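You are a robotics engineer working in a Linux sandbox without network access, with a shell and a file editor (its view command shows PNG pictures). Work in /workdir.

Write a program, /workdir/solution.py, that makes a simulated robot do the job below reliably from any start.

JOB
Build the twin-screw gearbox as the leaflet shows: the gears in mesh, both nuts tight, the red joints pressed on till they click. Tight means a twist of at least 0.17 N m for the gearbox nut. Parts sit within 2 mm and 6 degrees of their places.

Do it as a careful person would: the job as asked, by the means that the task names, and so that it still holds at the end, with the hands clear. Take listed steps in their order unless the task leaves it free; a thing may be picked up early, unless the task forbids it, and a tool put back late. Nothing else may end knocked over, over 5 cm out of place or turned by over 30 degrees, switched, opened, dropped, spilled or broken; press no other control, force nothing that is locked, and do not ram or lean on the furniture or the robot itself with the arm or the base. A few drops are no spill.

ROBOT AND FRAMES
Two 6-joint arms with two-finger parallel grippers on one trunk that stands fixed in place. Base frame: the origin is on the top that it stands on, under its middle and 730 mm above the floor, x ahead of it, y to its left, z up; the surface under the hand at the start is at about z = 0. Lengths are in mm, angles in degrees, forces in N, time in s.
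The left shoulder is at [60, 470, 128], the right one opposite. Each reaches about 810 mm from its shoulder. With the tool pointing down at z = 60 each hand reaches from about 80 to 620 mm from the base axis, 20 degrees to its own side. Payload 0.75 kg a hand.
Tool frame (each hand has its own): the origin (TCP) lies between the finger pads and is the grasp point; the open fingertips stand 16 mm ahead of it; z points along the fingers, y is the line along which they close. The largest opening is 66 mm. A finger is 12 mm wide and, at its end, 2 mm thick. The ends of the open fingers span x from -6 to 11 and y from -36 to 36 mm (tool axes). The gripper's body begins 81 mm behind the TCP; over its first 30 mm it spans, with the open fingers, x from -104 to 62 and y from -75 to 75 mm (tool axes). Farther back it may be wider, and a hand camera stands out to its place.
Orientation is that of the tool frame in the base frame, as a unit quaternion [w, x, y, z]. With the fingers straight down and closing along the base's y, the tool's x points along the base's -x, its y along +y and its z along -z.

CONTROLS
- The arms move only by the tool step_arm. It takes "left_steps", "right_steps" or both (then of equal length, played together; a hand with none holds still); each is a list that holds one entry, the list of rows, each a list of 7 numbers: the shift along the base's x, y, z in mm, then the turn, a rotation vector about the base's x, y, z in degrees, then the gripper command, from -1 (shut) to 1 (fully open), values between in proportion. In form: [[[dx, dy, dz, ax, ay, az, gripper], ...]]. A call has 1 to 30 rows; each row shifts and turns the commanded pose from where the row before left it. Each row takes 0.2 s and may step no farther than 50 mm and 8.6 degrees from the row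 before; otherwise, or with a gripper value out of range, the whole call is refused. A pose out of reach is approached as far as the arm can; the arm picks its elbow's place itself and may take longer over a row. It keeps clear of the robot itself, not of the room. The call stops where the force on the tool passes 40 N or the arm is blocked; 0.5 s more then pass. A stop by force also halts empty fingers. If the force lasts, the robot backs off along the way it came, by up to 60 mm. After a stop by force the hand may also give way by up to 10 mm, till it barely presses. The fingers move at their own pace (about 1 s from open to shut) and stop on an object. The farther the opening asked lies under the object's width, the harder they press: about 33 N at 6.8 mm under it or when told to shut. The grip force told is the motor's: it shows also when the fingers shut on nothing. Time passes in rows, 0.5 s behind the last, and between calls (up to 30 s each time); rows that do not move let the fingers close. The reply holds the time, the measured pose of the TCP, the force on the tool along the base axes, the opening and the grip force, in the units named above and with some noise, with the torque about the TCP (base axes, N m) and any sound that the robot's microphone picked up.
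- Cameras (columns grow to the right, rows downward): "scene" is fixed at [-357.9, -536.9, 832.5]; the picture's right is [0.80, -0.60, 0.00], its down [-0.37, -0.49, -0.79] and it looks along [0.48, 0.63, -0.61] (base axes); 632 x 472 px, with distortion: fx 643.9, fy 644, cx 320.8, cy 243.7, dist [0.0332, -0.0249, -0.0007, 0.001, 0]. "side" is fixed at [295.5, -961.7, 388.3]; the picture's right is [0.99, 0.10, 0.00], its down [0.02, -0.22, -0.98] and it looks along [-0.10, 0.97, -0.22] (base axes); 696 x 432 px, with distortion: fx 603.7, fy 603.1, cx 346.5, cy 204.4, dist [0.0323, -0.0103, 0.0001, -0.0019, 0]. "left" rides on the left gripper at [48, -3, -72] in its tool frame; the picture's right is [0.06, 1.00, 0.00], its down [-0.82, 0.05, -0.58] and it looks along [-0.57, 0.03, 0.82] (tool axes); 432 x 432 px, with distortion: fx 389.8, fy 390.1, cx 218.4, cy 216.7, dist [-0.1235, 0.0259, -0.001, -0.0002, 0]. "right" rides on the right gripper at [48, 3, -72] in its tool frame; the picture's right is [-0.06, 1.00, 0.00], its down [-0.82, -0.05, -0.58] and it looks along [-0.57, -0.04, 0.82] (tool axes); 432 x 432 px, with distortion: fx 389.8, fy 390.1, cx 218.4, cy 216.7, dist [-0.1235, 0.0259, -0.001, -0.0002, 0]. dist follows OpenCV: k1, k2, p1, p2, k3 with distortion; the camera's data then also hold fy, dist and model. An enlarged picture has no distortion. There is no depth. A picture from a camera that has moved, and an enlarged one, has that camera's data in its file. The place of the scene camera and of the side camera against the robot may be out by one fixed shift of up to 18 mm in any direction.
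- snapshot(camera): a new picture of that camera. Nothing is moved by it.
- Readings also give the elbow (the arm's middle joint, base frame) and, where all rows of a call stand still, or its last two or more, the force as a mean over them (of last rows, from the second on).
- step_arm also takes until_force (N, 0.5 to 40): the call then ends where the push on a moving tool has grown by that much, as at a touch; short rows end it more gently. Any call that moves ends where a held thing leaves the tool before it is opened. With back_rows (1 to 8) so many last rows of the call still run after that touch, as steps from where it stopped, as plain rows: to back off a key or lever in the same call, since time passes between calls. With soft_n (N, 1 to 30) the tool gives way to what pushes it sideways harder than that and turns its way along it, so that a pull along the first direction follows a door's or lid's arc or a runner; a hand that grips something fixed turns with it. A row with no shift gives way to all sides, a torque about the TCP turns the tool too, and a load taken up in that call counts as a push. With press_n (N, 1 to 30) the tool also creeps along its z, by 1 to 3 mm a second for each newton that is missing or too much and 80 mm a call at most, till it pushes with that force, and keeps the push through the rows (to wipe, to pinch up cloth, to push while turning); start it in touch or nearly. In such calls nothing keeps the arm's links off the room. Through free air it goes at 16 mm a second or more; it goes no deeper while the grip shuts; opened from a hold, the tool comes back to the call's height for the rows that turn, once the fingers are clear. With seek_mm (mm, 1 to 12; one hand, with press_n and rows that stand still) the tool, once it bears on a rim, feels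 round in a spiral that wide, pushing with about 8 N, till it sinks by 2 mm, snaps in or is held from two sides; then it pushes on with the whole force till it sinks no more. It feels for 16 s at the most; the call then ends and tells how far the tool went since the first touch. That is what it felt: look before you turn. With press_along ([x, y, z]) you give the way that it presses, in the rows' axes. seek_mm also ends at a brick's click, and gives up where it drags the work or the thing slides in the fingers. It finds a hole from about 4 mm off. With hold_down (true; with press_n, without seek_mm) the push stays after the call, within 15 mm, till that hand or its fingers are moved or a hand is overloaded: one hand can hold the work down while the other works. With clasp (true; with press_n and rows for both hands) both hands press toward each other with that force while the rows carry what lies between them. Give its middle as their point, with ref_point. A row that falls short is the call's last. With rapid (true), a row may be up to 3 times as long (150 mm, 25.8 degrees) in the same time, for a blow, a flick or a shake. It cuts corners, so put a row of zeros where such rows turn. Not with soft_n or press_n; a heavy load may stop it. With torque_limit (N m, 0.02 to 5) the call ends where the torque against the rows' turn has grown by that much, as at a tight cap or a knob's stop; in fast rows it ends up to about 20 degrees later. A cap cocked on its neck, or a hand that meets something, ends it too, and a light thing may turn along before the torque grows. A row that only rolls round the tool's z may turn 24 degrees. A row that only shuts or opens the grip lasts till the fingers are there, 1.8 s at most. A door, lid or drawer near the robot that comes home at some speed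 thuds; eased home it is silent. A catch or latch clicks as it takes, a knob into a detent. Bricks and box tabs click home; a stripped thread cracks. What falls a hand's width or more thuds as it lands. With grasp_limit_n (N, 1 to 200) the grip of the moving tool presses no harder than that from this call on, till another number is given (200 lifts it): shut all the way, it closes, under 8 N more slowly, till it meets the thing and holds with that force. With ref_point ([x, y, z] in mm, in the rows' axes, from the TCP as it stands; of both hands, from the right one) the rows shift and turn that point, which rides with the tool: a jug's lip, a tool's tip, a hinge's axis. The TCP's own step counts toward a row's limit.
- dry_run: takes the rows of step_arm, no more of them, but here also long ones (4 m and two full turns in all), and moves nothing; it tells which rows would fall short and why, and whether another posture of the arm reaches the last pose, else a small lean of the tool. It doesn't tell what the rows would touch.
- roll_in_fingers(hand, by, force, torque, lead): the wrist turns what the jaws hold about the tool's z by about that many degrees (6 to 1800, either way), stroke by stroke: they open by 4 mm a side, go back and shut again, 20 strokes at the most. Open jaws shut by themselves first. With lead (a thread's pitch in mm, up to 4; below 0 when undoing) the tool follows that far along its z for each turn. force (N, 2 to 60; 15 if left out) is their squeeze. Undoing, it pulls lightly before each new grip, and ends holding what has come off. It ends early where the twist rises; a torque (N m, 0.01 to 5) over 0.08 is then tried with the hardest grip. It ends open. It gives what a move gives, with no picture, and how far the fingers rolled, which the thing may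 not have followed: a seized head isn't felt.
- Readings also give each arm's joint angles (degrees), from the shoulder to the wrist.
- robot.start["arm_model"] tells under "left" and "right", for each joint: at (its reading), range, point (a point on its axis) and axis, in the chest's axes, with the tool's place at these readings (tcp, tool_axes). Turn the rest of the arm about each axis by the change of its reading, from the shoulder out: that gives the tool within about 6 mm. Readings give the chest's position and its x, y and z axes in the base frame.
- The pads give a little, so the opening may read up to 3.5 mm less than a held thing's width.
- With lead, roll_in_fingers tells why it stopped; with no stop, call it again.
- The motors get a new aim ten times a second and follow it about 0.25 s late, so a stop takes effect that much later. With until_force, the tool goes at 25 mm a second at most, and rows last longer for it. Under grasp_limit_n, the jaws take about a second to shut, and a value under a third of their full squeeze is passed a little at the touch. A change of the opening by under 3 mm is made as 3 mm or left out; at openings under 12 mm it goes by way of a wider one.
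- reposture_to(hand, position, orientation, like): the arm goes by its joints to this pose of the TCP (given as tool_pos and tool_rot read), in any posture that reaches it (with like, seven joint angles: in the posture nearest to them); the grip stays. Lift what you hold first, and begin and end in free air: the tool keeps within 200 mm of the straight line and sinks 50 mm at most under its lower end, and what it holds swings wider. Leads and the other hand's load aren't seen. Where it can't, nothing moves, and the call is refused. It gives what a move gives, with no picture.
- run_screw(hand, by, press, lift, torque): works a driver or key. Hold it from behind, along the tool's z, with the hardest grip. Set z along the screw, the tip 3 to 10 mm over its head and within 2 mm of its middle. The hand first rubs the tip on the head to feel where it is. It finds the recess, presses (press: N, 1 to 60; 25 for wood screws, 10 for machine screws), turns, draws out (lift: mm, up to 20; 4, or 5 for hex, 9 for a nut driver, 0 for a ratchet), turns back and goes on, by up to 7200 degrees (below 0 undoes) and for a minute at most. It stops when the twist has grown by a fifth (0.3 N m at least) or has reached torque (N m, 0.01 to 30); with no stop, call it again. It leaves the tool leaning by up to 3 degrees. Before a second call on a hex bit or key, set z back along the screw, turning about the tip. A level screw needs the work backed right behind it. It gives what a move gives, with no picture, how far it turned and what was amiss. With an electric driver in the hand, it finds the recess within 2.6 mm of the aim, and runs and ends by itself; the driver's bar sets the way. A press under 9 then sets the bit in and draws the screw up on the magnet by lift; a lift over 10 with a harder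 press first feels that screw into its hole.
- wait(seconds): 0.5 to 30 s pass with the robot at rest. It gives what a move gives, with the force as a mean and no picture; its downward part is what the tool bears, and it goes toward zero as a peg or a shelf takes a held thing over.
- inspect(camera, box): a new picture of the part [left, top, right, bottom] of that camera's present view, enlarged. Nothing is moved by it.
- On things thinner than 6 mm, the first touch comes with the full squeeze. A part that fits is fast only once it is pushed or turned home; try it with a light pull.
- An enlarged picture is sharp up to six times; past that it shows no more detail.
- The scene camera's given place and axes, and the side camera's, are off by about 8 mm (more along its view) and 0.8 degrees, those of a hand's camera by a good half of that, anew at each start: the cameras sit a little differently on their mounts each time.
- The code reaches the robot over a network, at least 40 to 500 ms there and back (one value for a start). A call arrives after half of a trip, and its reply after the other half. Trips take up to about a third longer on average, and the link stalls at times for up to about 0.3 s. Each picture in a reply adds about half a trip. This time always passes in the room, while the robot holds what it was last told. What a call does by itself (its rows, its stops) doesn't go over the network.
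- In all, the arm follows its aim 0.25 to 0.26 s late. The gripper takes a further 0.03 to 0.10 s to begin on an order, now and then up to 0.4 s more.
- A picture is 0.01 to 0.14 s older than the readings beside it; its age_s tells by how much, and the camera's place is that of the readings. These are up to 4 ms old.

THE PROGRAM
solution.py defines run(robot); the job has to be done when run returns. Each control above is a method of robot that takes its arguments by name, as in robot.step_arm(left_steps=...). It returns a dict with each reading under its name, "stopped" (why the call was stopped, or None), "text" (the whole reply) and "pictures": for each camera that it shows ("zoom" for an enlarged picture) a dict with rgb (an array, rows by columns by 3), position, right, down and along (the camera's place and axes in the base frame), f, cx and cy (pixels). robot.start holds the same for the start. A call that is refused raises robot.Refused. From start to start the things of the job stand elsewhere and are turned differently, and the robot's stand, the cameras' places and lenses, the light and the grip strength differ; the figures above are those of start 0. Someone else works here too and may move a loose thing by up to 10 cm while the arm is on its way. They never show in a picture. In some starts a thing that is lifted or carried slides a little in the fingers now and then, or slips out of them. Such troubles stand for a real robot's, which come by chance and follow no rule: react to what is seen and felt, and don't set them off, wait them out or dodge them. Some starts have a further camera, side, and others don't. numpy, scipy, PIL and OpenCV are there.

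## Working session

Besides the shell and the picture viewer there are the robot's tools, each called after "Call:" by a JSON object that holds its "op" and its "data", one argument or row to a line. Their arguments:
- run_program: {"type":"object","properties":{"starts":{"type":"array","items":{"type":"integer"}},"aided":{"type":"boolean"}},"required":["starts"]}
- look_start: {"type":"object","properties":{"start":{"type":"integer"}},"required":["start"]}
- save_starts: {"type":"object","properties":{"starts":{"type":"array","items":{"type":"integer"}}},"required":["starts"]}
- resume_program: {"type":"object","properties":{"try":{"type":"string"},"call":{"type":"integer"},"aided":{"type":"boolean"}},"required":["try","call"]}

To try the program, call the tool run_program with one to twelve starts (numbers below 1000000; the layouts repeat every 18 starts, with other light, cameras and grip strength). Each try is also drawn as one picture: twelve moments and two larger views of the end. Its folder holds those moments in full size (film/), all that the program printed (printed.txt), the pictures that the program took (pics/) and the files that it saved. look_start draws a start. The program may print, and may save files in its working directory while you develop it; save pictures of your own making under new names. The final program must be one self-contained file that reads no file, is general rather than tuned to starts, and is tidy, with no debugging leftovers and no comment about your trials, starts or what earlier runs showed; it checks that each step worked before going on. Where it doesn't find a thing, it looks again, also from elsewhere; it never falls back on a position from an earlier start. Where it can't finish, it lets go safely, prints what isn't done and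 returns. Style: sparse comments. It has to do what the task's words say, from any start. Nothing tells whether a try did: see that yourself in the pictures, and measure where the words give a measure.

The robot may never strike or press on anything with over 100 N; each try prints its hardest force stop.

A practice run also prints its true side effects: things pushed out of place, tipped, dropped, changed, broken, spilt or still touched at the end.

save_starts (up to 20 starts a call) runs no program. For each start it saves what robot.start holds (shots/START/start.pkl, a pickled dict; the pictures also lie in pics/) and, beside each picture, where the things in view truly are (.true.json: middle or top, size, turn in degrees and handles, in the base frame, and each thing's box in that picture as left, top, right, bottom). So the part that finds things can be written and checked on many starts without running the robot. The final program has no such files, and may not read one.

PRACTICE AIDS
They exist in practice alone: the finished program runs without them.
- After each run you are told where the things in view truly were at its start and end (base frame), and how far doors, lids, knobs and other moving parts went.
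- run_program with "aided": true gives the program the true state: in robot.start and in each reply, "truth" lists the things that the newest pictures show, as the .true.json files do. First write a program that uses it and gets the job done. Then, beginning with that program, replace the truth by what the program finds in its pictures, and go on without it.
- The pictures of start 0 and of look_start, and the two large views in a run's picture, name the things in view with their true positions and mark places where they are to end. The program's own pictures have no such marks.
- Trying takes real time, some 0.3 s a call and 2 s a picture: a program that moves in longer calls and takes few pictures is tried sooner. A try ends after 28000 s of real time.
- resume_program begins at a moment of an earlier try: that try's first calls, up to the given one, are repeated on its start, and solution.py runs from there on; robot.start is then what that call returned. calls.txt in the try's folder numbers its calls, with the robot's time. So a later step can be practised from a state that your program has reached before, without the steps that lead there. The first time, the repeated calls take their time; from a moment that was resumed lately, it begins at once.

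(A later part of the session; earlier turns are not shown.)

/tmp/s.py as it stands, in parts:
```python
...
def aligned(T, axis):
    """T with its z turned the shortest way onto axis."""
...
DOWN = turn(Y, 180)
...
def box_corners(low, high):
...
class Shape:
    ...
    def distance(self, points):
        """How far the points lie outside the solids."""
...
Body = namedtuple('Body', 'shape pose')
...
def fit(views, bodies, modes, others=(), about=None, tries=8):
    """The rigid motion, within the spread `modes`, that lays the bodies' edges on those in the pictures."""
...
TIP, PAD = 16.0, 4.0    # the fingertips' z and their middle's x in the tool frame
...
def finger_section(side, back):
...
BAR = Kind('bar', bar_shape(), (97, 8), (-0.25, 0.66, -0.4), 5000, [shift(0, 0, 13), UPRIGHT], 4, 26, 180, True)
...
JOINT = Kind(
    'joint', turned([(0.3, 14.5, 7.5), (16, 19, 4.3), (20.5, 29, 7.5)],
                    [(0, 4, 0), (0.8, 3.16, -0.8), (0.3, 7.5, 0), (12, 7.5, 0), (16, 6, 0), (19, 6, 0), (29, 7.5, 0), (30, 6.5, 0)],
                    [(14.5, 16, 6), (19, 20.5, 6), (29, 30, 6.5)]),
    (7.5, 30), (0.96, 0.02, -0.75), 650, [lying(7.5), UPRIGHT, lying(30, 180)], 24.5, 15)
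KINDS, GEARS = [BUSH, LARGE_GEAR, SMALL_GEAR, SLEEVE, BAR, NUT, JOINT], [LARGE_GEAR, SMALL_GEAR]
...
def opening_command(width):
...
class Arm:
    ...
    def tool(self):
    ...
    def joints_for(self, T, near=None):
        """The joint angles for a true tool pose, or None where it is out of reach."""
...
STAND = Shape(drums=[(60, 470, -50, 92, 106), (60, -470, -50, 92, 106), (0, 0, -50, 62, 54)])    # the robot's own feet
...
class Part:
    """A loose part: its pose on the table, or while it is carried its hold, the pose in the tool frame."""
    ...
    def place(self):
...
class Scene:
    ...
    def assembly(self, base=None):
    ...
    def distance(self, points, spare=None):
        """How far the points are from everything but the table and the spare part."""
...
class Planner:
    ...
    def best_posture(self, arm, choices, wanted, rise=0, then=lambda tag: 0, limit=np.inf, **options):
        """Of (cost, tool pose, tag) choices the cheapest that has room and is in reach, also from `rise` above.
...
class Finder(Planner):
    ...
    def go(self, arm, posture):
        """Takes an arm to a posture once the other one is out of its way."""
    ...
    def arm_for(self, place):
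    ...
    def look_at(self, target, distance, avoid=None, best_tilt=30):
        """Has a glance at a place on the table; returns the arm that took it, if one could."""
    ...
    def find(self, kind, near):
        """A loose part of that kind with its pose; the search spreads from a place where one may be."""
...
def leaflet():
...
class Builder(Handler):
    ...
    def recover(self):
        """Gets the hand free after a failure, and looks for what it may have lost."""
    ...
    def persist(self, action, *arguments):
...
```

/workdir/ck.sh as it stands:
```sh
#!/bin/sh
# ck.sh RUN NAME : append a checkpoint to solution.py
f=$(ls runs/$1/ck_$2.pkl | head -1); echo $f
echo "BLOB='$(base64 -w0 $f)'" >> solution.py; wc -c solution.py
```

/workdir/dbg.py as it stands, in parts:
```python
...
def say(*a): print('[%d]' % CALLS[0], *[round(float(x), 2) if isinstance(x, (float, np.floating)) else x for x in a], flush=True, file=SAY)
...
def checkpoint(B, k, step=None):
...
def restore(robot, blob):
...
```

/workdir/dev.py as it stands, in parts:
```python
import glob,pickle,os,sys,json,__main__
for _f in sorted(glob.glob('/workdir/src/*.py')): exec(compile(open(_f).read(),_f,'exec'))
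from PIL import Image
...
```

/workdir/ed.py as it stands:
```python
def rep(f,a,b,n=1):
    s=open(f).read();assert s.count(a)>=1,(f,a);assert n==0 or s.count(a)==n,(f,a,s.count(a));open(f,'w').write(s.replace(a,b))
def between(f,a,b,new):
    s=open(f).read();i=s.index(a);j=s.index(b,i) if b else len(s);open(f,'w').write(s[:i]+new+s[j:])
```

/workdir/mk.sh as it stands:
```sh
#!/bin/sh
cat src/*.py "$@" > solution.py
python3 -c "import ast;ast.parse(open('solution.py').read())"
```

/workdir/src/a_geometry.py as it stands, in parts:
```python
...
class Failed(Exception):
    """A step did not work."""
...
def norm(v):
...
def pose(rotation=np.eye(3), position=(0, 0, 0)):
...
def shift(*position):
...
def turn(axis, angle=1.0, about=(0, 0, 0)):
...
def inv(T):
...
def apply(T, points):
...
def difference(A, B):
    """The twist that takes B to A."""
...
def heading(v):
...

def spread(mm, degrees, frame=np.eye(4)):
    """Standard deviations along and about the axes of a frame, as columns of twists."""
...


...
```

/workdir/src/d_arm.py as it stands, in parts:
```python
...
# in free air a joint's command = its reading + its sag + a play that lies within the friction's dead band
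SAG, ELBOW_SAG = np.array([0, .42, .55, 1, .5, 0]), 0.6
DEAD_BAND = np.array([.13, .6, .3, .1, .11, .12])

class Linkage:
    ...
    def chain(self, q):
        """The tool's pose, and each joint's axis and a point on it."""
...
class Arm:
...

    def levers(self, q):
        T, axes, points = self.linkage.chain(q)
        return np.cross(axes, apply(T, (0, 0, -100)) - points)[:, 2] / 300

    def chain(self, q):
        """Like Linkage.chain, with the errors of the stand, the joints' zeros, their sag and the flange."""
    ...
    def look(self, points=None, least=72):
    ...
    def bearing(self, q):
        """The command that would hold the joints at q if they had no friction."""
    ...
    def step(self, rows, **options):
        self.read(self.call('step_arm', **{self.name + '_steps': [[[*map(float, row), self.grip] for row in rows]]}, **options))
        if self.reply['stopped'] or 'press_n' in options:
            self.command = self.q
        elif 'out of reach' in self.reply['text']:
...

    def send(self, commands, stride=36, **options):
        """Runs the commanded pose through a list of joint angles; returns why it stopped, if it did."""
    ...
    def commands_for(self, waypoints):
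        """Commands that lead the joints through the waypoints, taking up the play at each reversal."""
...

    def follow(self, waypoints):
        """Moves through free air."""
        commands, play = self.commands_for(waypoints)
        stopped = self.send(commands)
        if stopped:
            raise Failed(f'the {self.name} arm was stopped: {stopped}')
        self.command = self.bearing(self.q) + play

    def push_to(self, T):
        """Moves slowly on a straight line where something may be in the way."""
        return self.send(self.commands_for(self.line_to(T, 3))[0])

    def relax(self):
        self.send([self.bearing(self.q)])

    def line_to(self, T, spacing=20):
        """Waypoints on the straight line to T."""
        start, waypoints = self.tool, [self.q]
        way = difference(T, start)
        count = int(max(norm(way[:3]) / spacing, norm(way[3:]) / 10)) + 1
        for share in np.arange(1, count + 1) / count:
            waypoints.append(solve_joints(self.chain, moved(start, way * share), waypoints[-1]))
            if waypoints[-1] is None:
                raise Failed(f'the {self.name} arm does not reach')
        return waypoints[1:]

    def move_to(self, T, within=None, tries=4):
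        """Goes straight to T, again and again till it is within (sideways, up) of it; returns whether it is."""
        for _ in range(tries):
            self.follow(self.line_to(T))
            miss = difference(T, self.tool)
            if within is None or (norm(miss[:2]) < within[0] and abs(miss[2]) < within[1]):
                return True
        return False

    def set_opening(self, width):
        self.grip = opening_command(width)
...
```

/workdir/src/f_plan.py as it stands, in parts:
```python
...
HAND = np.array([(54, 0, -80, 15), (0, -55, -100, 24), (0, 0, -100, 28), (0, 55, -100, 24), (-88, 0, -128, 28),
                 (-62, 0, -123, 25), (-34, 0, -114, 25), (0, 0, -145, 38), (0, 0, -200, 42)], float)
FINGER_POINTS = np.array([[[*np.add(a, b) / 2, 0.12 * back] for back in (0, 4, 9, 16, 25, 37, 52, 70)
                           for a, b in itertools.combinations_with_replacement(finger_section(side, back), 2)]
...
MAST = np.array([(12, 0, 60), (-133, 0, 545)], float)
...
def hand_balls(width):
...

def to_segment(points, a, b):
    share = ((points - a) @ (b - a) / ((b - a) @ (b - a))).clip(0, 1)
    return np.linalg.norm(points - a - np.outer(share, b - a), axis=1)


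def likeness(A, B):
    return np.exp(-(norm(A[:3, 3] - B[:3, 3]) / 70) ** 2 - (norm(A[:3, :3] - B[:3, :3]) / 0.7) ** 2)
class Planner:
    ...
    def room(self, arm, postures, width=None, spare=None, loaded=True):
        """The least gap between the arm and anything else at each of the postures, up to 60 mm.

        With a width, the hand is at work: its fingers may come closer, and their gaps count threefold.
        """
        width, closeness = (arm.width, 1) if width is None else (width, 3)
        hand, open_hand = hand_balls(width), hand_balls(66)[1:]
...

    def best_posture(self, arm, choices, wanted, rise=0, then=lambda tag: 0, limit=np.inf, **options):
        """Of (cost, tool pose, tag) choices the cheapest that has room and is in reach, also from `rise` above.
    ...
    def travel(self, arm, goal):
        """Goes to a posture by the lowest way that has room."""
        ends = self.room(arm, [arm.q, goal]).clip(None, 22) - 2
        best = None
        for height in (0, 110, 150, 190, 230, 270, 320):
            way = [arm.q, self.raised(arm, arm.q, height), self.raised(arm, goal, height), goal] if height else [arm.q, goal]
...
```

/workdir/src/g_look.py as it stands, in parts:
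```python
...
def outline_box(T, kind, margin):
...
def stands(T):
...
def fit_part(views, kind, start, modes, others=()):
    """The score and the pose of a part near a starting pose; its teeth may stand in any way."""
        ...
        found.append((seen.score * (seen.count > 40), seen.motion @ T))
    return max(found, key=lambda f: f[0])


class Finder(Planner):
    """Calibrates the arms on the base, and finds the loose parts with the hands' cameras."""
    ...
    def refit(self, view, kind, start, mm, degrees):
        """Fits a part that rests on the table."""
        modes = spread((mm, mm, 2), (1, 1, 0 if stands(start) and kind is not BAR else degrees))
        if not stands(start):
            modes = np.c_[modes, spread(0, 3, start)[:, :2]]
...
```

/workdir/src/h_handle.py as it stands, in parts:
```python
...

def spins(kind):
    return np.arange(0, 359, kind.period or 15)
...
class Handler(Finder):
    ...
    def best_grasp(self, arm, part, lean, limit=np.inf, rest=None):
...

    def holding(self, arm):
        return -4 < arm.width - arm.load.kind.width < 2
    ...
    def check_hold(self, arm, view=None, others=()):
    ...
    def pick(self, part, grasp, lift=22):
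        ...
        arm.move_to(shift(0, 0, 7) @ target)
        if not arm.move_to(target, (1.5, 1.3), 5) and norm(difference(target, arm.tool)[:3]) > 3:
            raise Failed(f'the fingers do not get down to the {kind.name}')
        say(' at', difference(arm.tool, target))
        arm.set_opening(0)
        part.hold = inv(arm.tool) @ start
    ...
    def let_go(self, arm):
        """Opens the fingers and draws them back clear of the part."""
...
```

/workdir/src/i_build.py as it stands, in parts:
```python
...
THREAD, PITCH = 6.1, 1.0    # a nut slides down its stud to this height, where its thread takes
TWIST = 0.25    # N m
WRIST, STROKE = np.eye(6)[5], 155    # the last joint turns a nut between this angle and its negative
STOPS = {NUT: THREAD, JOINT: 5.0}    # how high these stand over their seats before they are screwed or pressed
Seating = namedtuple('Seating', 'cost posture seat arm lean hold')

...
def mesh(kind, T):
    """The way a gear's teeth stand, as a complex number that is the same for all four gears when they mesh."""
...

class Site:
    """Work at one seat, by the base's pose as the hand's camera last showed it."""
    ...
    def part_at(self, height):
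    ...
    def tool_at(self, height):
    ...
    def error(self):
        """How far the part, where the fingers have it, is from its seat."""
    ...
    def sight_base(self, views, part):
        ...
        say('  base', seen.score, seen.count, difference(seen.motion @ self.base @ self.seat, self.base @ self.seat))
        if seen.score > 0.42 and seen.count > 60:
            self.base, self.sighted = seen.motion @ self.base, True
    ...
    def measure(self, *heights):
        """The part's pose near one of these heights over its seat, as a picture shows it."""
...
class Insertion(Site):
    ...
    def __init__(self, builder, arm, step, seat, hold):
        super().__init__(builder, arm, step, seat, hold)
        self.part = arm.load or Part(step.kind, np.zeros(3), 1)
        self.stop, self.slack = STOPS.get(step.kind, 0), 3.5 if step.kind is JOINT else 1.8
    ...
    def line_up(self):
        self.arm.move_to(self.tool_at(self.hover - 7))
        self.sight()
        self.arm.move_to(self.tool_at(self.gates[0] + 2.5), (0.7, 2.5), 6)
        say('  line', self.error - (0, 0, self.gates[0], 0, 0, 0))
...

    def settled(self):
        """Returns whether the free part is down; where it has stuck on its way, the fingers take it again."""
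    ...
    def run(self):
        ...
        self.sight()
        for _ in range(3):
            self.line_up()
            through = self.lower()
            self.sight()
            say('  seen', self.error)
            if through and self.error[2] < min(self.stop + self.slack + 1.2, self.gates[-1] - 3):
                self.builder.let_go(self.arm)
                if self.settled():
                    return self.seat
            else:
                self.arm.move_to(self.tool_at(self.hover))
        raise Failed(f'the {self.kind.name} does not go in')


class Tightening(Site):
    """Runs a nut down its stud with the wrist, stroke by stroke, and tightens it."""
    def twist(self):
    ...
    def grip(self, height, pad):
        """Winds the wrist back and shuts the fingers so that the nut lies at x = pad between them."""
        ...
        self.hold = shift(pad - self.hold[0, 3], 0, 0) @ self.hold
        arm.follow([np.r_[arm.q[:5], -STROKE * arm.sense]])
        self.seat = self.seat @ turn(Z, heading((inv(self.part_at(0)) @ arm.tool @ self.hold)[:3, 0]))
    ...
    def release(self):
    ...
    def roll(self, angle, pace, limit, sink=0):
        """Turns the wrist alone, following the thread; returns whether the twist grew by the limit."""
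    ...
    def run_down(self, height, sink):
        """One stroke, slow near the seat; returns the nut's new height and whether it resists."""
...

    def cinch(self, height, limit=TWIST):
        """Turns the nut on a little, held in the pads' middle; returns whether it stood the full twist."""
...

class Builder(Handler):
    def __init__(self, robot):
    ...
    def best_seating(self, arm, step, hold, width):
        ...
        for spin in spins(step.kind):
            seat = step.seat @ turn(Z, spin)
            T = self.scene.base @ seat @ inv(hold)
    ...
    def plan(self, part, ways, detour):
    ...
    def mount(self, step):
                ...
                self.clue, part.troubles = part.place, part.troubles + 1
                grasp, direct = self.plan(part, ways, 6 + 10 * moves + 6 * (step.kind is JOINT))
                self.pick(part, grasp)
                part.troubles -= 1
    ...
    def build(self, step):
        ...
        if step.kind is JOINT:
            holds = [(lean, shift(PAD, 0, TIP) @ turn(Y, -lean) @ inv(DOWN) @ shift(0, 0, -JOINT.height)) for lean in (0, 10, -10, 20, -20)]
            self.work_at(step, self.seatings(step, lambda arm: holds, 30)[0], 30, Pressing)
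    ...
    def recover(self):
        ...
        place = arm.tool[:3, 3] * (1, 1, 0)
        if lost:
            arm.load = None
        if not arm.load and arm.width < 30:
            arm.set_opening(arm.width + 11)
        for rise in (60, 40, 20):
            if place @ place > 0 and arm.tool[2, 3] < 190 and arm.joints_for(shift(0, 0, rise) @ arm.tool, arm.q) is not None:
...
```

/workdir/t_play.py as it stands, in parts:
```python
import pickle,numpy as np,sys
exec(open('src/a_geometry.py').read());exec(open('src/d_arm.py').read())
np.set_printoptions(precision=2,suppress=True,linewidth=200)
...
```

View /workdir/runs/023_start2/film.png

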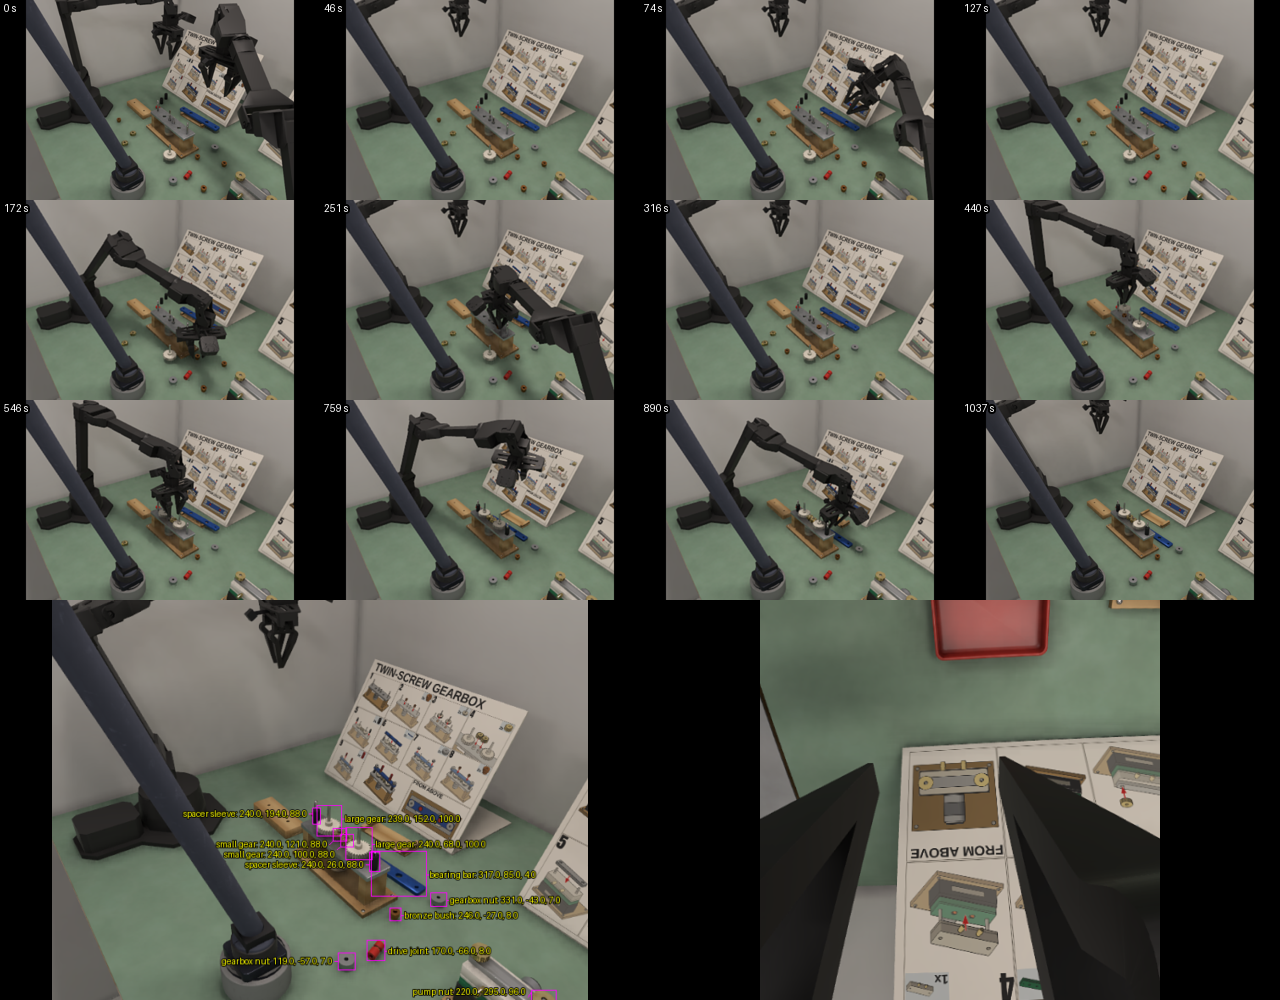

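```bash
cd /workdir && grep -h 'held thing left\|FAILED the bar\|not in the fingers' runs/02[0-3]*/say.txt | grep FAILED | wc -l; grep -l 'held thing left' runs/0*/say.txt; for f in $(grep -l 'held thing left' runs/02*/say.txt); do echo $f; grep -B5 -A2 'FAILED.*held thing left' $f | cut -c1-150; done
```

```text
6
runs/022_start0/say.txt
runs/022_start10/say.txt
runs/023_start2/say.txt
runs/023_start8/say.txt
runs/022_start0/say.txt
[260]   measured 0 0.7 [ 0.45 -0.33  0.54 -0.13  0.13 -0.  ]
[263] bar [447.28 192.19   0.  ] [-0.02 -0.    1.  ] left direct 1.0 0.0 lean 0.0 [ 35.67  28.77  83.03  -3.12  72.72 -65.44]
[265]  pick 0.86 [-0.2   0.85 -0.12 -0.13 -0.06  0.13]
[267]  at [ 1.12  0.75 -0.43  0.3  -0.06 -0.25]
[269]    ! step_arm stopped in row 6 (left hand): the held thing left the tool; the commanded pose is now the measured one {}
[269] FAILED the left arm was stopped: stopped in row 6 (left hand): the held thing left the tool; the commanded pose is now the measured one
[281] bar [446.94 192.7    0.  ] [-0.01 -0.    1.  ] left direct 1.19 0.18 lean 0.0 [ 34.91  28.17  84.05  -2.92  72.27 113.68]
[284]  pick 0.92 [ 0.17 -0.08  0.04  0.1  -0.1   0.05]
runs/022_start10/say.txt
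[856]  hold [ 5.6   0.3   5.34 -0.71 -0.67 -0.43] 12.9
[856]  insert 7.91 [ 47.3   11.05  97.55  42.83  42.85 114.35]
[859]   hold [ 0.14 -0.05 -0.07  0.05  0.01  0.02]
[859]   base 0.59 652 [ 0.67  0.11 -0.02  0.49  0.27 -0.12]
[860]    ! step_arm stopped in row 4 (left hand): the held thing left the tool; the commanded pose is now the measured one {'heard': 'thud'}
[860] FAILED the left arm was stopped: stopped in row 4 (left hand): the held thing left the tool; the commanded pose is now the measured one
[868] joint [218.62   7.4    0.  ] [-0.02 -1.   -0.  ] right direct 12.59 3.75 lean 45.0 [ 64.78  16.78 119.54  83.49  15.28  77.51]
[872]  pick 0.69 [1.07 0.87 1.3  0.49 0.01 0.14]
runs/023_start2/say.txt
[338]  pick 0.9 [-0.8  -0.44  1.38  0.23 -0.01 -0.01]
[341]  at [-0.45 -0.01 -0.21 -0.07  0.14 -0.02]
[344]  hold [-0.24  0.03 -0.43 -0.34  0.23 -0.04] 25.2
[344]  insert 1.07 [ 63.71  10.7   89.38  -1.51  81.3  -21.06]
[345]    ! step_arm stopped in row 5 (left hand): the held thing left the tool; the commanded pose is now the measured one {}
[345] FAILED the left arm was stopped: stopped in row 5 (left hand): the held thing left the tool; the commanded pose is now the measured one
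[359] bar [333.24 138.32   0.  ] [-0.  0.  1.] left direct 4.49 3.45 lean 0.0 [ 51.84  22.65  96.36  -1.92  62.37 -27.64]
[361]  pick 0.75 [ 0.05 -0.24  1.22 -0.11 -0.01  0.14]
--
[401]  pick 0.8 [-0.05 -0.02 -0.33  0.   -0.15  0.03]
[403]  at [ 0.17 -0.64 -0.14  0.01 -0.01 -0.08]
[406]  hold [-0.1   0.03  1.39 -0.15 -0.1  -0.11] 25.2
[406]  insert 6.15 [ 58.07  -1.62 107.49  10.41  58.75 148.33]
[407]    ! step_arm stopped in row 5 (left hand): the held thing left the tool; the commanded pose is now the measured one {}
[407] FAILED the left arm was stopped: stopped in row 5 (left hand): the held thing left the tool; the commanded pose is now the measured one
[422] bar [324.97  86.74   0.  ] [ 0. -0.  1.] left direct 18.84 13.97 lean -10.0 [ 58.67  35.21  75.5   -6.48  79.74 -19.72]
[424]  pick 0.81 [-0.04 -0.45 -0.38  0.12 -0.08  0.08]
runs/023_start8/say.txt
[256]  pick 0.9 [-0.04  1.37  0.11 -0.07  0.1   0.07]
[258]  at [-0.03  1.01  0.17  0.2   0.25 -0.26]
[261]  hold [-1.39  0.07  0.06 -0.27  0.14 -0.33] 25.4
[261]  insert 1.05 [ 63.14   8.65  91.66   2.42  78.18 -24.01]
[262]    ! step_arm stopped in row 5 (left hand): the held thing left the tool; the commanded pose is now the measured one {}
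[262] FAILED the left arm was stopped: stopped in row 5 (left hand): the held thing left the tool; the commanded pose is now the measured one
[276] bar [329.15 222.83   0.  ] [-0. -0.  1.] left direct 1.27 0.17 lean 0.0 [ 43.49  10.38 112.1    2.2   55.96 -47.97]
[278]  pick 0.9 [-0.34  0.96  0.59 -0.11 -0.    0.04]
```

```bash
cd /workdir && mkdir -p old/src_023 && cp src/* old/src_023/ && cat > /tmp/e1.py <<'EOF'
import sys; sys.path.insert(0,'/workdir')
from ed import *
f='src/a_geometry.py'
rep(f,'''def spread(''','''def to_segment(points, a, b):
    share = ((points - a) @ (b - a) / ((b - a) @ (b - a) + 1e-12)).clip(0, 1)
    return np.linalg.norm(points - a - np.outer(share, b - a), axis=1)


def spread(''')
f='src/d_arm.py'
rep(f,'''SAG, ELBOW_SAG = np.array([0, .42, .55, 1, .5, 0]), 0.6
''','''SAG, ELBOW_SAG, HAND_WEIGHT = np.array([0, .42, .55, 1, .5, 0]), 0.6, 8.75
''')
rep(f,'''    def levers(self, q):
        T, axes, points = self.linkage.chain(q)
        return np.cross(axes, apply(T, (0, 0, -100)) - points)[:, 2] / 300
''','''    def levers(self, q, point=(0, 0, -100)):
        T, axes, points = self.linkage.chain(q)
        return np.cross(axes, apply(T, point) - points)[:, 2] / 300
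''')
rep(f,'''        if self.reply['stopped'] or 'press_n' in options:
''','''        if self.reply['stopped']:
''')
between(f,'    def follow(self','    def relax(','''    def follow(self, waypoints):
        """Moves through free air; backs off where something is in the way."""
        way = [self.q, *waypoints]
        commands, play = self.commands_for(waypoints)
        stopped = self.send(commands)
        if stopped or norm(self.force) > 26 or self.force[2] > 17:
            a, b = min(itertools.pairwise(way), key=lambda ends: to_segment(self.q[None], *ends)[0])
            self.send([self.bearing(self.q + (a - b) / max(1, abs(a - b).max() / 5))])
            raise Failed(f'the {self.name} arm was stopped: {stopped or "it meets something"}')
        self.command = self.bearing(self.q) + play

    def push_to(self, T):
        """Moves slowly on a straight line where something may be in the way."""
        return self.send(self.commands_for(self.line_to(T, 3))[0])

    def press_to(self, T, force):
        """Bears down so that the fingertips push with this force once the tool is at T."""
        q = self.line_to(T)[-1]
        levers = self.levers(q, (PAD, 0, TIP))
        goal = self.bearing(q) - SAG * levers * force / HAND_WEIGHT - DEAD_BAND * (10 * levers).clip(-1, 1)
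        self.send(list(np.linspace(self.command, goal, 7)[1:]))

    def seek(self):
        """Feels round for a hole. Only a stop tells where the command is then, so a touch follows if there was none."""
        if not self.step([np.zeros(6)] * 2, press_n=6, seek_mm=3, press_along=[0, 0, -1]):
            self.command = self.bearing(self.q)
            self.step([[0, 0, -0.5, 0, 0, 0]] * 14, until_force=0.5)
            say('  touch', self.reply['stopped'], self.force)

''')
between(f,'    def move_to(','    def set_opening','''    def move_to(self, T, within=None, tries=4):
        """Goes straight to T, again and again till it is about within (sideways, up) of it; returns whether it is."""
        for n in range(tries):
            self.follow(self.line_to(T))
            miss = difference(T, self.tool) / (1 + n / 6)
            if within is None or (norm(miss[:2]) < within[0] and abs(miss[2]) < within[1]):
                return True
        return False

''')

f='src/f_plan.py'
between(f,'FINGER_POINTS =','MAST','''FINGER_POINTS = np.array([[[*np.add(a, b) / 2, 0.055 * back] for back in (0, 4, *range(9, 80, 7))
                           for a, b in itertools.combinations_with_replacement(finger_section(side, back), 2)]
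                          for side in (-1, 1)])
''')
between(f,'def to_segment','def likeness','')
rep(f,"their gaps count threefold.","their gaps count up to threefold.")
between(f,"        width, closeness =","    def best_posture",'''        hand, open_hand = hand_balls(arm.width if width is None else width), hand_balls(66)[1:]
        load = apply(arm.load.hold, arm.load.kind.corners) if arm.load and loaded else np.zeros((0, 3))
        radii = np.r_[hand[:, 3], np.zeros(len(load)), np.full(5, 38)]
        closeness = 1 if width is None else np.interp(radii, (1, 4, 15), (3, 2, 1))
        balls, gaps = [], []
        for q in postures:
            T, axes, joints = arm.chain(q)
            balls.append(np.r_[apply(T, np.r_[hand[:, :3], load]), np.linspace(joints[2], joints[4], 5)])
            upper_arm = apply(turn(axes[1], -11.3, joints[1]), joints[2])    # its top, behind the elbow
            T, _, joints = arm.linkage.chain(q)
            read = apply(T, open_hand[:, :3])
            own = np.min([STAND.distance(read), to_segment(read, *MAST) - 22, to_segment(read, *joints[1:3]) - 46], 0)
            gaps.append(min((own - open_hand[:, 3]).min() - 5, (balls[-1][:len(HAND), 2] - HAND[:, 3]).min(),
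                            4 * (self.scene.walls[1, 1] + 10 - upper_arm[1])))
        balls = np.vstack(balls)
        gap = np.minimum(self.scene.distance(balls, spare), to_segment(balls, *MAST) - 18)
        gap = (gap.reshape(len(postures), -1) - radii) * closeness
        return np.minimum(gap.min(1), gaps).clip(None, 60)

''')
rep(f,'''        """Goes to a posture by the lowest way that has room."""''','''        """Goes to a posture by the lowest way that has room; a load is first lifted clear."""''')
rep(f,"for height in (0, 110, 150, 190, 230, 270, 320):","for height in (0, 110, 150, 190, 230, 270, 320)[bool(arm.load):]:")

f='src/g_look.py'
rep(f,'''    return max(found, key=lambda f: f[0])


class Finder''','''    score, T = max(found, key=lambda f: f[0])
    for along in range(-40, 41, 8) if kind is BAR and score > 0.35 else ():    # its long edges fit anywhere along it
        seen = fit(views, [Body(kind.shape, T @ shift(along, 0, 0))], spread((3, 0.5, 0.5), 0.4, T), others, tries=0)
        found.append((seen.score * (seen.count > 40) - 0.01, seen.motion @ T @ shift(along, 0, 0)))
    return max(found, key=lambda f: f[0])


class Finder''')
rep(f,'''        modes = spread((mm, mm, 2), (1, 1, 0 if stands(start) and kind is not BAR else degrees))
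''','''        modes = spread((mm, mm, 2), (2.5, 2.5, degrees) if kind is BAR else (1, 1, 0 if stands(start) else degrees))
''')

f='src/h_handle.py'
rep(f,'''        if not arm.move_to(target, (1.5, 1.3), 5) and norm(difference(target, arm.tool)[:3]) > 3:''','''        if not arm.move_to(target, (1.5, 1.3), 8):''')

f='src/i_build.py'
rep(f,'''TWIST = 0.25    # N m
''','''TWISTS = (0.27, 0.27, 0.21, 0.2, 0.185, 0.185)    # N m; the lower ones are for a grip that slips
''')
rep(f,'''class Site:''','''def meshed(kind, seat, mounted):
    """A seat, for a gear turned so that its teeth fall between those of the gears that are in place."""
    wanted = sum(mesh(other, T)[0] / (T[1, 3] - seat[1, 3]) ** 2 for other, T in mounted if other in GEARS and kind in GEARS)
    if not wanted:
        return seat
    own, sense = mesh(kind, seat)
    return seat @ turn(Z, sense * np.angle(wanted / own) / (2 * np.pi) * kind.period)


class Site:''')
rep(f,"seen.count > 60:","seen.count > 40:")
between(f,"        self.part = arm.load or","    def settled",'''        self.part, self.planned = arm.load or Part(step.kind, np.zeros(3), 1), hold
        self.stop, self.slack = STOPS.get(step.kind, 0), 3.5 if step.kind is JOINT else 1.8

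    def sight(self):
        """Looks at the held part and the base together."""
        arm, part, mouth = self.arm, self.part, self.part_at(self.gates[0])[:3, 3]
        views = [arm.look()] if self.kind is BAR or not self.sighted else []
        if self.kind is not BAR:
            views.append(arm.look(np.r_[outline_box(arm.tool @ part.hold, self.kind, 4), mouth + box_corners((-20,) * 3, (20, 20, 0))]))
        self.builder.check_hold(arm, views[-1], self.scene.assembly(self.base))
        say('  hold', difference(part.hold, self.hold))
        self.hold = part.hold
        self.sight_base(views, arm.tool @ part.hold)
        if self.kind in GEARS:
            self.match_teeth(views)

    def match_teeth(self, views):
        others = [Body(self.kind.shape, self.arm.tool @ self.hold)] + self.scene.assembly(self.base)
        for kind, T in self.scene.mounted:
            if kind in GEARS:
                score, seen = fit_part(views, kind, self.base @ T, spread(0.25, 0), others)
                say('  teeth', kind.name, score, difference(seen, self.base @ T))
                if score > 0.35:
                    T[:3, :3] = turn(Z, heading((inv(self.base) @ seen)[:3, 0]))[:3, :3]
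        self.seat = meshed(self.kind, self.seat, self.scene.mounted)

    def line_up(self):
        for height, within in ((self.hover - 7, None), (self.gates[0] + 2.5, (0.7, 2.2))):
            self.sight()
            slid = difference(self.hold, self.planned)
            if norm(slid[:3]) > 4.5 or norm(slid[3:5]) > 7:
                raise Failed(f'the {self.kind.name} slid in the fingers')
            self.arm.move_to(self.tool_at(height), within, 8)
        say('  line', self.error - (0, 0, self.gates[0], 0, 0, 0))

    def lower(self):
        """Returns whether the part has gone past all its gates."""
        for gate in self.gates:
            for beyond in (5, 8):
                if self.error[2] > gate - 3 and (beyond == 5 or self.arm.force[2] < 6):
                    self.arm.push_to(self.tool_at(gate - beyond))
                    say('  gate', gate, beyond, self.error, self.arm.force)
            if self.error[2] > gate - 2.5:
                self.arm.seek()
                say('  seek', self.error, self.arm.force)
            if self.error[2] > gate - 2.5 or not self.builder.holding(self.arm):
                return False
            self.base = shift(*apply(pose(self.base[:3, :3]), self.error[:3] * (1, 1, 0))) @ self.base
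        for beyond in (2, 3):
            if self.error[2] > self.stop + 1:
                self.arm.push_to(self.tool_at(self.stop - beyond))
                say('  seat', self.error, self.arm.force, self.arm.width)
        return True

''')
between(f,"        self.sight()\n        for _ in range(3):","class Tightening",'''        for _ in range(3):
            self.line_up()
            through = self.lower()
            self.sight()
            say('  seen', self.error)
            if through and self.error[2] < self.gates[-1] - 3:
                self.builder.let_go(self.arm)
                if self.settled():
                    return self.seat
            else:
                self.arm.move_to(self.tool_at(self.hover))
        raise Failed(f'the {self.kind.name} does not go in')


''')
between(f,"        arm.follow([np.r_[arm.q[:5]","        arm.set_opening(0)",'''        above = arm.line_to(self.tool_at(height + 8))[-1]
        arm.follow([above, np.r_[above[:5], -STROKE * arm.sense]])
        self.seat = self.seat @ turn(Z, heading((inv(self.part_at(0)) @ arm.tool @ self.hold)[:3, 0]))
        arm.move_to(self.tool_at(height - 0.7), (0.8, 1.2), 8)
''')
EOF
python3 /tmp/e1.py && grep -n "tool_at(height + 8)" -B8 -A12 src/i_build.py
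```

```text
185-
186-    def twist(self):
187-        return -np.array(self.arm.reply[self.arm.name + '_ft_torque']) @ self.arm.tool[:3, 2]
188-
189-    def grip(self, height, pad):
190-        """Winds the wrist back and shuts the fingers so that the nut lies at x = pad between them."""
191-        arm = self.arm
192-        self.hold = shift(pad - self.hold[0, 3], 0, 0) @ self.hold
193:        above = arm.line_to(self.tool_at(height + 8))[-1]
194-        arm.follow([above, np.r_[above[:5], -STROKE * arm.sense]])
195-        self.seat = self.seat @ turn(Z, heading((inv(self.part_at(0)) @ arm.tool @ self.hold)[:3, 0]))
196-        arm.move_to(self.tool_at(height - 0.7), (0.8, 1.2), 8)
197-        arm.set_opening(0)
198-        say('  grip', self.error - (0, 0, height, 0, 0, 0), arm.width, arm.reply[arm.name + '_finger_force'])
199-        if not self.gripping():
200-            raise Failed('the fingers missed the nut')
201-
202-    def gripping(self):
203-        return -4 < self.arm.width - NUT.width < 2 and norm(self.error[:2]) < 3
204-
205-    def release(self):
```

```bash
cd /workdir && cat > /tmp/e2.py <<'EOF'
import sys; sys.path.insert(0,'/workdir')
from ed import *
f='src/i_build.py'
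rep(f,"arm.line_to(self.tool_at(height + 8))[-1]","arm.line_to(shift(0, 0, max(0, height + 8 - self.error[2])) @ arm.tool)[-1]")
rep(f,"if through and self.error[2] < self.gates[-1] - 3:","if through and self.error[2] < min(self.gates[-1] - 3, 10):")
between(f,"    def cinch(","class Builder",'''    def cinch(self, height, limit):
        """Turns the nut on a little, held in the pads' middle; returns whether it stood that twist."""
        self.grip(max(height, 0), PAD)
        stood = self.roll(45, 3, limit)
        say('  cinch', limit, stood, self.arm.roll + STROKE, self.twist(), self.error[:3], self.arm.force, self.arm.width)
        self.release()
        return stood

    def tighten(self, height):
        """Returns whether the nut has twice stood more than the twist that is asked for."""
        stood = 0
        for limit in TWISTS:
            stood += self.cinch(height, limit)
            if stood == 2:
                return True
        return False

    def run(self):
        height = self.height(self.measure(THREAD, 3, 0))
        height = THREAD if height > THREAD - 1.5 else height - 0.5
        for stroke in range(14):
            height, resists = self.run_down(height, 2.0 * (stroke == 0))
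            tight = resists and self.tighten(height)
            if tight:
                break
        self.arm.move_to(shift(0, 0, 24) @ self.arm.tool)
        if self.height(self.measure(0, 3, THREAD)) > 1.8 or not tight:
            raise Failed('the nut is not tight')


class Pressing(Site):
    """Presses a joint home with the shut fingertips."""

    def clicked(self):
        return any(sound in arm.heard for sound in ('snap', 'click') for arm in self.builder.arms)

    def run(self):
        arm = self.arm
        height = self.height(self.measure(STOPS[JOINT], 0, 9))
        if height < HOME and self.clicked():
            return
        arm.set_opening(0)
        arm.move_to(self.tool_at(height + 4), (1, 2), 6)
        for force in (10, 18, 26):
            arm.press_to(self.tool_at(0), force)
            say('  press', force, self.error, arm.force)
            if self.error[2] < HOME and self.clicked():
                break
        arm.relax()
        arm.move_to(self.tool_at(self.hover))
        arm.set_opening(30)
        if self.height(self.measure(0, STOPS[JOINT])) > HOME:
            raise Failed('the joint is not home')


''')
rep(f,'''Seating = namedtuple''','''HOME = 2.6    # a joint that is seen lower than this has passed its catch
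Seating = namedtuple''')
rep(f,"seat = step.seat @ turn(Z, spin)","seat = meshed(step.kind, step.seat, self.scene.mounted) @ turn(Z, spin)")
rep(f,'''                grasp, direct = self.plan(part, ways, 6 + 10 * moves + 6 * (step.kind is JOINT))
''','''                if step.kind is BAR and self.draw_clear(part):
                    part = self.find(BAR, part.place)
                grasp, direct = self.plan(part, ways, 6 + 10 * moves + 6 * (step.kind is JOINT))
''')
between(f,"        for rise in (60, 40, 20):","        if lost:\n            self.clue",'''        for rise in (60, 40, 20) if arm.tool[2, 3] < 190 else ():
            above = arm.joints_for(shift(0, 0, rise) @ arm.tool, arm.q)
            if above is not None and self.room(arm, [above])[0] > min(self.room(arm, [arm.q])[0], 8):
                arm.move_to(shift(0, 0, rise) @ arm.tool)
                break
''')
rep(f,"holds = [(lean, shift(PAD, 0, TIP) @ turn(Y, -lean) @ inv(DOWN) @ shift(0, 0, -JOINT.height)) for lean in (0, 10, -10, 20, -20)]",
      "holds = [(lean, touching(JOINT, lean)) for lean in (0, 10, -10, 20, -20)]")
f='src/h_handle.py'
rep(f,'''def spins(kind):''','''def touching(kind, lean):
    """The pose in the tool frame of an upright part on whose top the shut fingertips rest."""
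    return shift(PAD, 0, TIP) @ turn(Y, -lean) @ inv(DOWN) @ shift(0, 0, -kind.height)


def spins(kind):''')
rep(f,'''    def holding(self, arm):''','''    def draw_clear(self, part):
        """Draws a flat part that lies badly for a grasp along the table with the fingertips; returns whether it has."""
        def cost(move):
            grasps = [self.best_grasp(arm, part, lean, 12, move @ part.pose) for lean in (0, 20, -20)]
            gap = self.scene.distance(apply(move @ part.pose, part.kind.corners), part).min()
            return min([grasp.cost for grasp in grasps if grasp], default=12) + norm(move[:3, 3]) / 20 + max(0, -gap) / 10

        arm, level = self.arm_for(part.place), aligned(part.pose, Z)
        if level[2, 3] > 5 or cost(np.eye(4)) < 8:
            return False
        move = min((shift(apply(turn(Z, way), length * X)) for way in range(0, 360, 45) for length in (0, 25, 50)), key=cost)
        choices = [(abs(lean) / 15, level @ turn(Z, spin) @ inv(touching(part.kind, lean)))
                   for spin in range(0, 360, 30) for lean in (0, 15, -15, 30, -30)]
        best = self.best_posture(arm, [(more, T, T) for more, T in choices], 15, 25, width=0, spare=part)
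        say(' draw', move[:3, 3], cost(np.eye(4)), cost(move), best and best.cost)
        if not best or not move[:3, 3].any():
            return False
        arm.grip = opening_command(0)
        self.go(arm, best.posture)
        arm.move_to(shift(0, 0, 4) @ best.tag, (2, 2))
        for share in np.linspace(0, 1, 6):
            arm.press_to(shift(share * move[:3, 3]) @ best.tag, 6)
            say('  drawn', difference(arm.tool, best.tag), arm.force)
        arm.relax()
        arm.move_to(shift(0, 0, 30) @ arm.tool)
        arm.set_opening(66)
        part.pose, part.examined = move @ part.pose, False
        return True

    def holding(self, arm):''')
EOF
python3 /tmp/e2.py && python3 lint.py 2>&1 | tail -20; time python3 t_plan.py 0 1 2 6 7 9 10 14 15 17
```

```text
unused local kind in pair
unused local y in pair
unused local z in pair
unused local gates in pair
unused local .0 in genexpr
unused local .0 in genexpr
unused local holds in seatings
unused local width in seatings
unused local arm in lambda
unused local arm in lambda
unused local .0 in genexpr
undefined BLOB in experiment
unused local T in yaw
unused local M in lambda
unused local s in persistent_id
unused local s in reducer_override
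unused local s in persistent_load
unused globals ['finger_shape', 'os']
unused attrs ['__getattr__', 'persistent_id', 'persistent_load', 'reducer_override']
unknown attrs ['cost', 'lean', 'posture']
0 (290, 110) 20s bu:(0) bu:(4) la:(0) la:L-20(5) sm:L-10(3) sm:(0) sl:(0) sl:(0) ba:(1) nu:(0) nu:(0) bu:L-30(14)>(0) bu:R+0(8)>(0) jo:L+45(17) jo:R+45(14)
1 (290, 110) 17s bu:(0) bu:(0) la:(0) la:(0) sm:L-20(5) sm:(1) sl:L-10(3) sl:(0) ba:(1) nu:(0) nu:R+0(8)>(0) bu:L+10(6) bu:R+0(8)>(0) jo:L-45(15) jo:R-45(14)
2 (240, 110) 24s bu:(1) bu:L-10(7) la:(3) la:(0) sm:(2) sm:(0) sl:(0) sl:(0) ba:(1) nu:(0) nu:(0) bu:R+10(7) bu:L+10(9) jo:L+90(22)>L+45(12) jo:L+90(24)>L+45(12)
6 (340, 60) 20s bu:(0) bu:(0) la:(3) la:(0) sm:(2) sm:(0) sl:L-10(4) sl:(0) ba:L+10(4) nu:R+0(1) nu:(0) bu:R+10(7) bu:R+0(7)>(0) jo:L-45(22) jo:R+90(24)>L-45(13)
7 (340, 60) 23s bu:(0) bu:(0) la:(0) la:(0) sm:(2) sm:(0) sl:L-10(4) sl:(0) ba:L+10(4) nu:L+15(12)>R+0(1) nu:(0) bu:(0) bu:R+0(8)>(0) jo:L-90(22)>L+45(12) jo:R+90(24)>L-45(13)
9 (340, 60) 21s bu:(0) bu:(0) la:(0) la:(0) sm:(3) sm:(0) sl:L-10(4) sl:(0) ba:(3) nu:R+0(1) nu:L+15(11)>(0) bu:(0) bu:R+0(7)>(0) jo:L+75(26)>L-45(13) jo:L-45(12)
10 (340, 60) 18s bu:(0) bu:(0) la:(5) la:(0) sm:(1) sm:(0) sl:L-10(4) sl:(0) ba:(1) nu:R+0(1) nu:(0) bu:(3) bu:R+0(8)>(0) jo:L+45(18) jo:L-45(19)
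14 (340, 60) 23s bu:(1) bu:(0) la:(0) la:(0) sm:(1) sm:(0) sl:L-10(4) sl:(0) ba:R+20(7) nu:R+0(8) nu:L+15(9)>(0) bu:(0) bu:R+0(7)>(0) jo:L+105(25)>L+45(12) jo:L-45(12)
15 (340, 60) 21s bu:(0) bu:(0) la:L-10(3) la:(1) sm:(1) sm:(0) sl:L-10(4) sl:(0) ba:(1) nu:R+0(1) nu:R+15(11)>(0) bu:(0) bu:(5) jo:R+45(20) jo:L+45(18)
17 (340, 60) 19s bu:(0) bu:(0) la:(0) la:(0) sm:(1) sm:(0) sl:R+10(4) sl:(0) ba:(1) nu:R+0(1) nu:L+15(10)>(0) bu:(0) bu:R+15(12)>(0) jo:R+45(16) jo:R-45(13)
real	3m25.879s
user	3m25.656s
sys	0m0.096s
```

```bash
cd /workdir && cat > /tmp/t_force.py <<'EOF'
import pickle,glob,numpy as np,sys
sys.path.insert(0,'/workdir')
F=[]
for f in sorted(glob.glob('/workdir/runs/02[23]*/log.pkl')):
    d=pickle.load(open(f,'rb'))
    for m in d['moves']:
        if m['who'].startswith('follow') and not m['stopped']:
            F.append((np.linalg.norm(m['force']),m['force'][2],f.split('/')[-2],m['call'],m['who']))
a=np.array([x[:2] for x in F]);print(len(a),np.percentile(a,[50,99,99.9],axis=0))
for x in sorted(F,key=lambda x:-max(x[0]/26,x[1]/17))[:40]: print('%.1f %.1f'%x[:2],*x[2:])
EOF
python3 /tmp/t_force.py; sed 's#/workdir/src/#/workdir/old/src_023/#' dev.py > /tmp/dev.py; cp t_plan.py mont.py /tmp/; cd /workdir && python3 /tmp/t_plan.py 0 6 10 15
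```

```text
5086 [[ 5.22111099  0.6       ]
 [19.37170552  6.815     ]
 [33.17799303 30.8       ]]
38.0 37.9 023_start2 444 follow<move_to<pick
34.8 34.7 022_start10 922 follow<move_to<line_up
35.2 34.2 023_start2 428 follow<move_to<pick
33.3 33.2 022_start10 887 follow<move_to<line_up
31.6 31.2 022_start10 951 follow<move_to<line_up
34.2 30.8 022_start10 923 follow<move_to<line_up
31.9 30.8 022_start10 952 follow<move_to<line_up
30.1 30.1 023_start2 375 follow<move_to<line_up
31.7 28.5 023_start2 443 follow<move_to<pick
28.5 28.4 022_start10 886 follow<move_to<line_up
26.6 26.5 023_start2 376 follow<move_to<line_up
30.2 26.1 023_start2 484 follow<move_to<pick
26.6 25.4 023_start2 427 follow<move_to<pick
38.8 -17.6 023_start7 399 follow<move_to<grip
25.4 25.3 023_start2 373 follow<move_to<line_up
24.3 24.0 022_start10 920 follow<move_to<line_up
23.3 23.2 022_start10 885 follow<move_to<line_up
23.0 22.7 023_start2 374 follow<move_to<line_up
26.3 21.8 023_start2 442 follow<move_to<pick
22.0 21.3 023_start2 471 follow<move_to<pick
24.5 20.5 022_start10 921 follow<move_to<line_up
20.5 20.5 023_start2 426 follow<move_to<pick
20.8 20.4 022_start10 884 follow<move_to<line_up
23.8 20.4 023_start2 458 follow<move_to<pick
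20.3 19.7 023_start2 483 follow<move_to<pick
29.8 -9.0 023_start2 71 follow<move_to<pick
19.6 19.3 023_start2 441 follow<move_to<pick
20.1 18.4 023_start2 472 follow<move_to<pick
18.3 17.4 023_start2 470 follow<move_to<pick
21.3 16.7 022_start10 950 follow<move_to<line_up
16.7 16.3 023_start2 457 follow<move_to<pick
22.1 -7.4 023_start2 69 follow<move_to<pick
14.7 14.3 023_start2 456 follow<move_to<pick
21.1 4.6 023_start11 260 follow<travel<go
20.8 1.7 023_start2 90 follow<move_to<line_up
20.7 0.9 023_start2 68 follow<move_to<pick
20.7 4.3 023_start4 212 follow<travel<go
18.2 13.5 022_start10 918 follow<move_to<line_up
17.0 13.5 023_start2 473 follow<move_to<pick
20.5 4.0 023_start5 239 follow<move_to<line_up
0 (290, 110) 18s bu:(0) bu:(4) la:(0) la:L-20(5) sm:(1) sm:(0) sl:(0) sl:(0) ba:(1) nu:(0) nu:(0) bu:L+10(13) bu:R+0(8)>(0) jo:L+45(17) jo:R+45(14)
6 (340, 60) 20s bu:(0) bu:(0) la:(3) la:(0) sm:(1) sm:(0) sl:L-10(4) sl:(0) ba:L+10(4) nu:R+0(1) nu:(0) bu:R+10(7) bu:R+0(7)>(0) jo:L+45(19) jo:R+90(24)>L-45(13)
10 (340, 60) 17s bu:(0) bu:(0) la:(5) la:(0) sm:(1) sm:(0) sl:L-10(4) sl:(0) ba:(1) nu:R+0(1) nu:(0) bu:(3) bu:R+0(8)>(0) jo:L+45(18) jo:L-45(19)
15 (340, 60) 19s bu:(0) bu:(0) la:L-10(3) la:(0) sm:(1) sm:(0) sl:L-10(4) sl:(0) ba:(1) nu:R+0(1) nu:R+15(11)>(0) bu:(0) bu:(5) jo:R+45(18) jo:L+45(18)
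```

```bash
cd /workdir && cat > exp9.py <<'EOF'


def experiment(robot):
    B,k0=restore(robot,BLOB)
    a=B.working=B.left
    a.read(robot.start); a.command=a.q; a.grip=opening_command(35)
    B.scene.parts=[p for p in B.scene.parts if p.kind is not BAR]
    B.recover()
    B.clue=np.array([325,85,0.]); B.look_at(B.clue,330)
    for k,step in list(enumerate(leaflet()))[int(k0):]:
        checkpoint(B,k)
        B.persist(B.build,step)
    B.persist(B.finish)
EOF
./mk.sh exp9.py dbg.py && ./ck.sh 023_start2 '08.0*' && sed -n 427,431p runs/023_start2/calls.txt | cut -c1-200
```

```text
runs/023_start2/ck_08.0_333.pkl
176427 solution.py
427 895.3 s step_arm
428 896.9 s step_arm
429 898.3 s step_arm
430 899.9 s step_arm
431 902.3 s step_arm
```

Call:
{"op": "resume_program", "data": {
  "try": "023_start2",
  "call": 429
}}

```text
start 2: the program ran to its end; ended at 2242 s after 554 calls; force stops 1, the hardest at 41 N; side effects: none; picture: runs/024_start2/film.png
truly, at the start (base frame, mm): bronze bush middle [246.0, -27.0, 8.0], turned 112.0 degrees; bronze bush middle [130.0, 310.0, 8.0], turned 51.0 degrees; bronze bush middle [173.0, -132.0, 8.0], turned 120.0 degrees; bronze bush middle [294.0, -100.0, 8.0], turned 151.0 degrees; large gear middle [291.0, 185.0, 32.0], turned -138.0 degrees; small gear middle [83.0, 176.0, 6.0], turned 57.0 degrees; spacer sleeve middle [352.0, 325.0, 14.0], turned -152.0 degrees; large gear middle [169.0, 25.0, 32.0], turned -22.0 degrees; small gear middle [135.0, 207.0, 6.0], turned 104.0 degrees; spacer sleeve middle [393.0, 346.0, 14.0], turned -111.0 degrees; bearing bar middle [394.0, 127.0, 17.0], turned -84.0 degrees; gearbox nut middle [327.0, -27.0, 7.0], turned 169.0 degrees; drive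 joint middle [170.0, -66.0, 8.0], turned 19.0 degrees; gearbox nut middle [119.0, -57.0, 7.0], turned -112.0 degrees; drive joint middle [314.0, 291.0, 8.0], turned -85.0 degrees; pump nut middle [220.0, -205.0, 96.0], turned -90.0 degrees
truly, at the end (base frame, mm): bronze bush middle [240.0, 152.0, 110.0], turned -49.0 degrees; bronze bush middle [239.0, 68.0, 110.0], turned 146.0 degrees; bronze bush middle [240.0, 152.0, 75.0], turned 39.0 degrees; bronze bush middle [240.0, 68.0, 75.0], turned -87.0 degrees; large gear middle [240.0, 152.0, 100.0], turned -37.0 degrees; small gear middle [240.0, 120.0, 88.0], turned -2.0 degrees; spacer sleeve middle [239.0, 26.0, 88.0], turned -77.0 degrees; large gear middle [240.0, 68.0, 100.0], turned 112.0 degrees; small gear middle [240.0, 99.0, 88.0], turned -93.0 degrees; spacer sleeve middle [240.0, 194.0, 88.0], turned -54.0 degrees; bearing bar middle [240.0, 110.0, 106.0], turned -90.0 degrees; gearbox nut middle [240.0, 194.0, 116.0], turned 146.0 degrees; drive joint middle [240.0, 152.0, 135.0], turned 86.0 degrees; gearbox nut middle [240.0, 26.0, 116.0], turned -80.0 degrees; drive joint middle [240.0, 68.0, 135.0], turned 92.0 degrees; pump nut middle [220.0, -295.0, 96.0], turned -90.0 degrees
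Trying again: the left arm was stopped: it meets something.
Trying again: the joint does not show at its place.
calls 887 clock 2241.9 cpu 88
```

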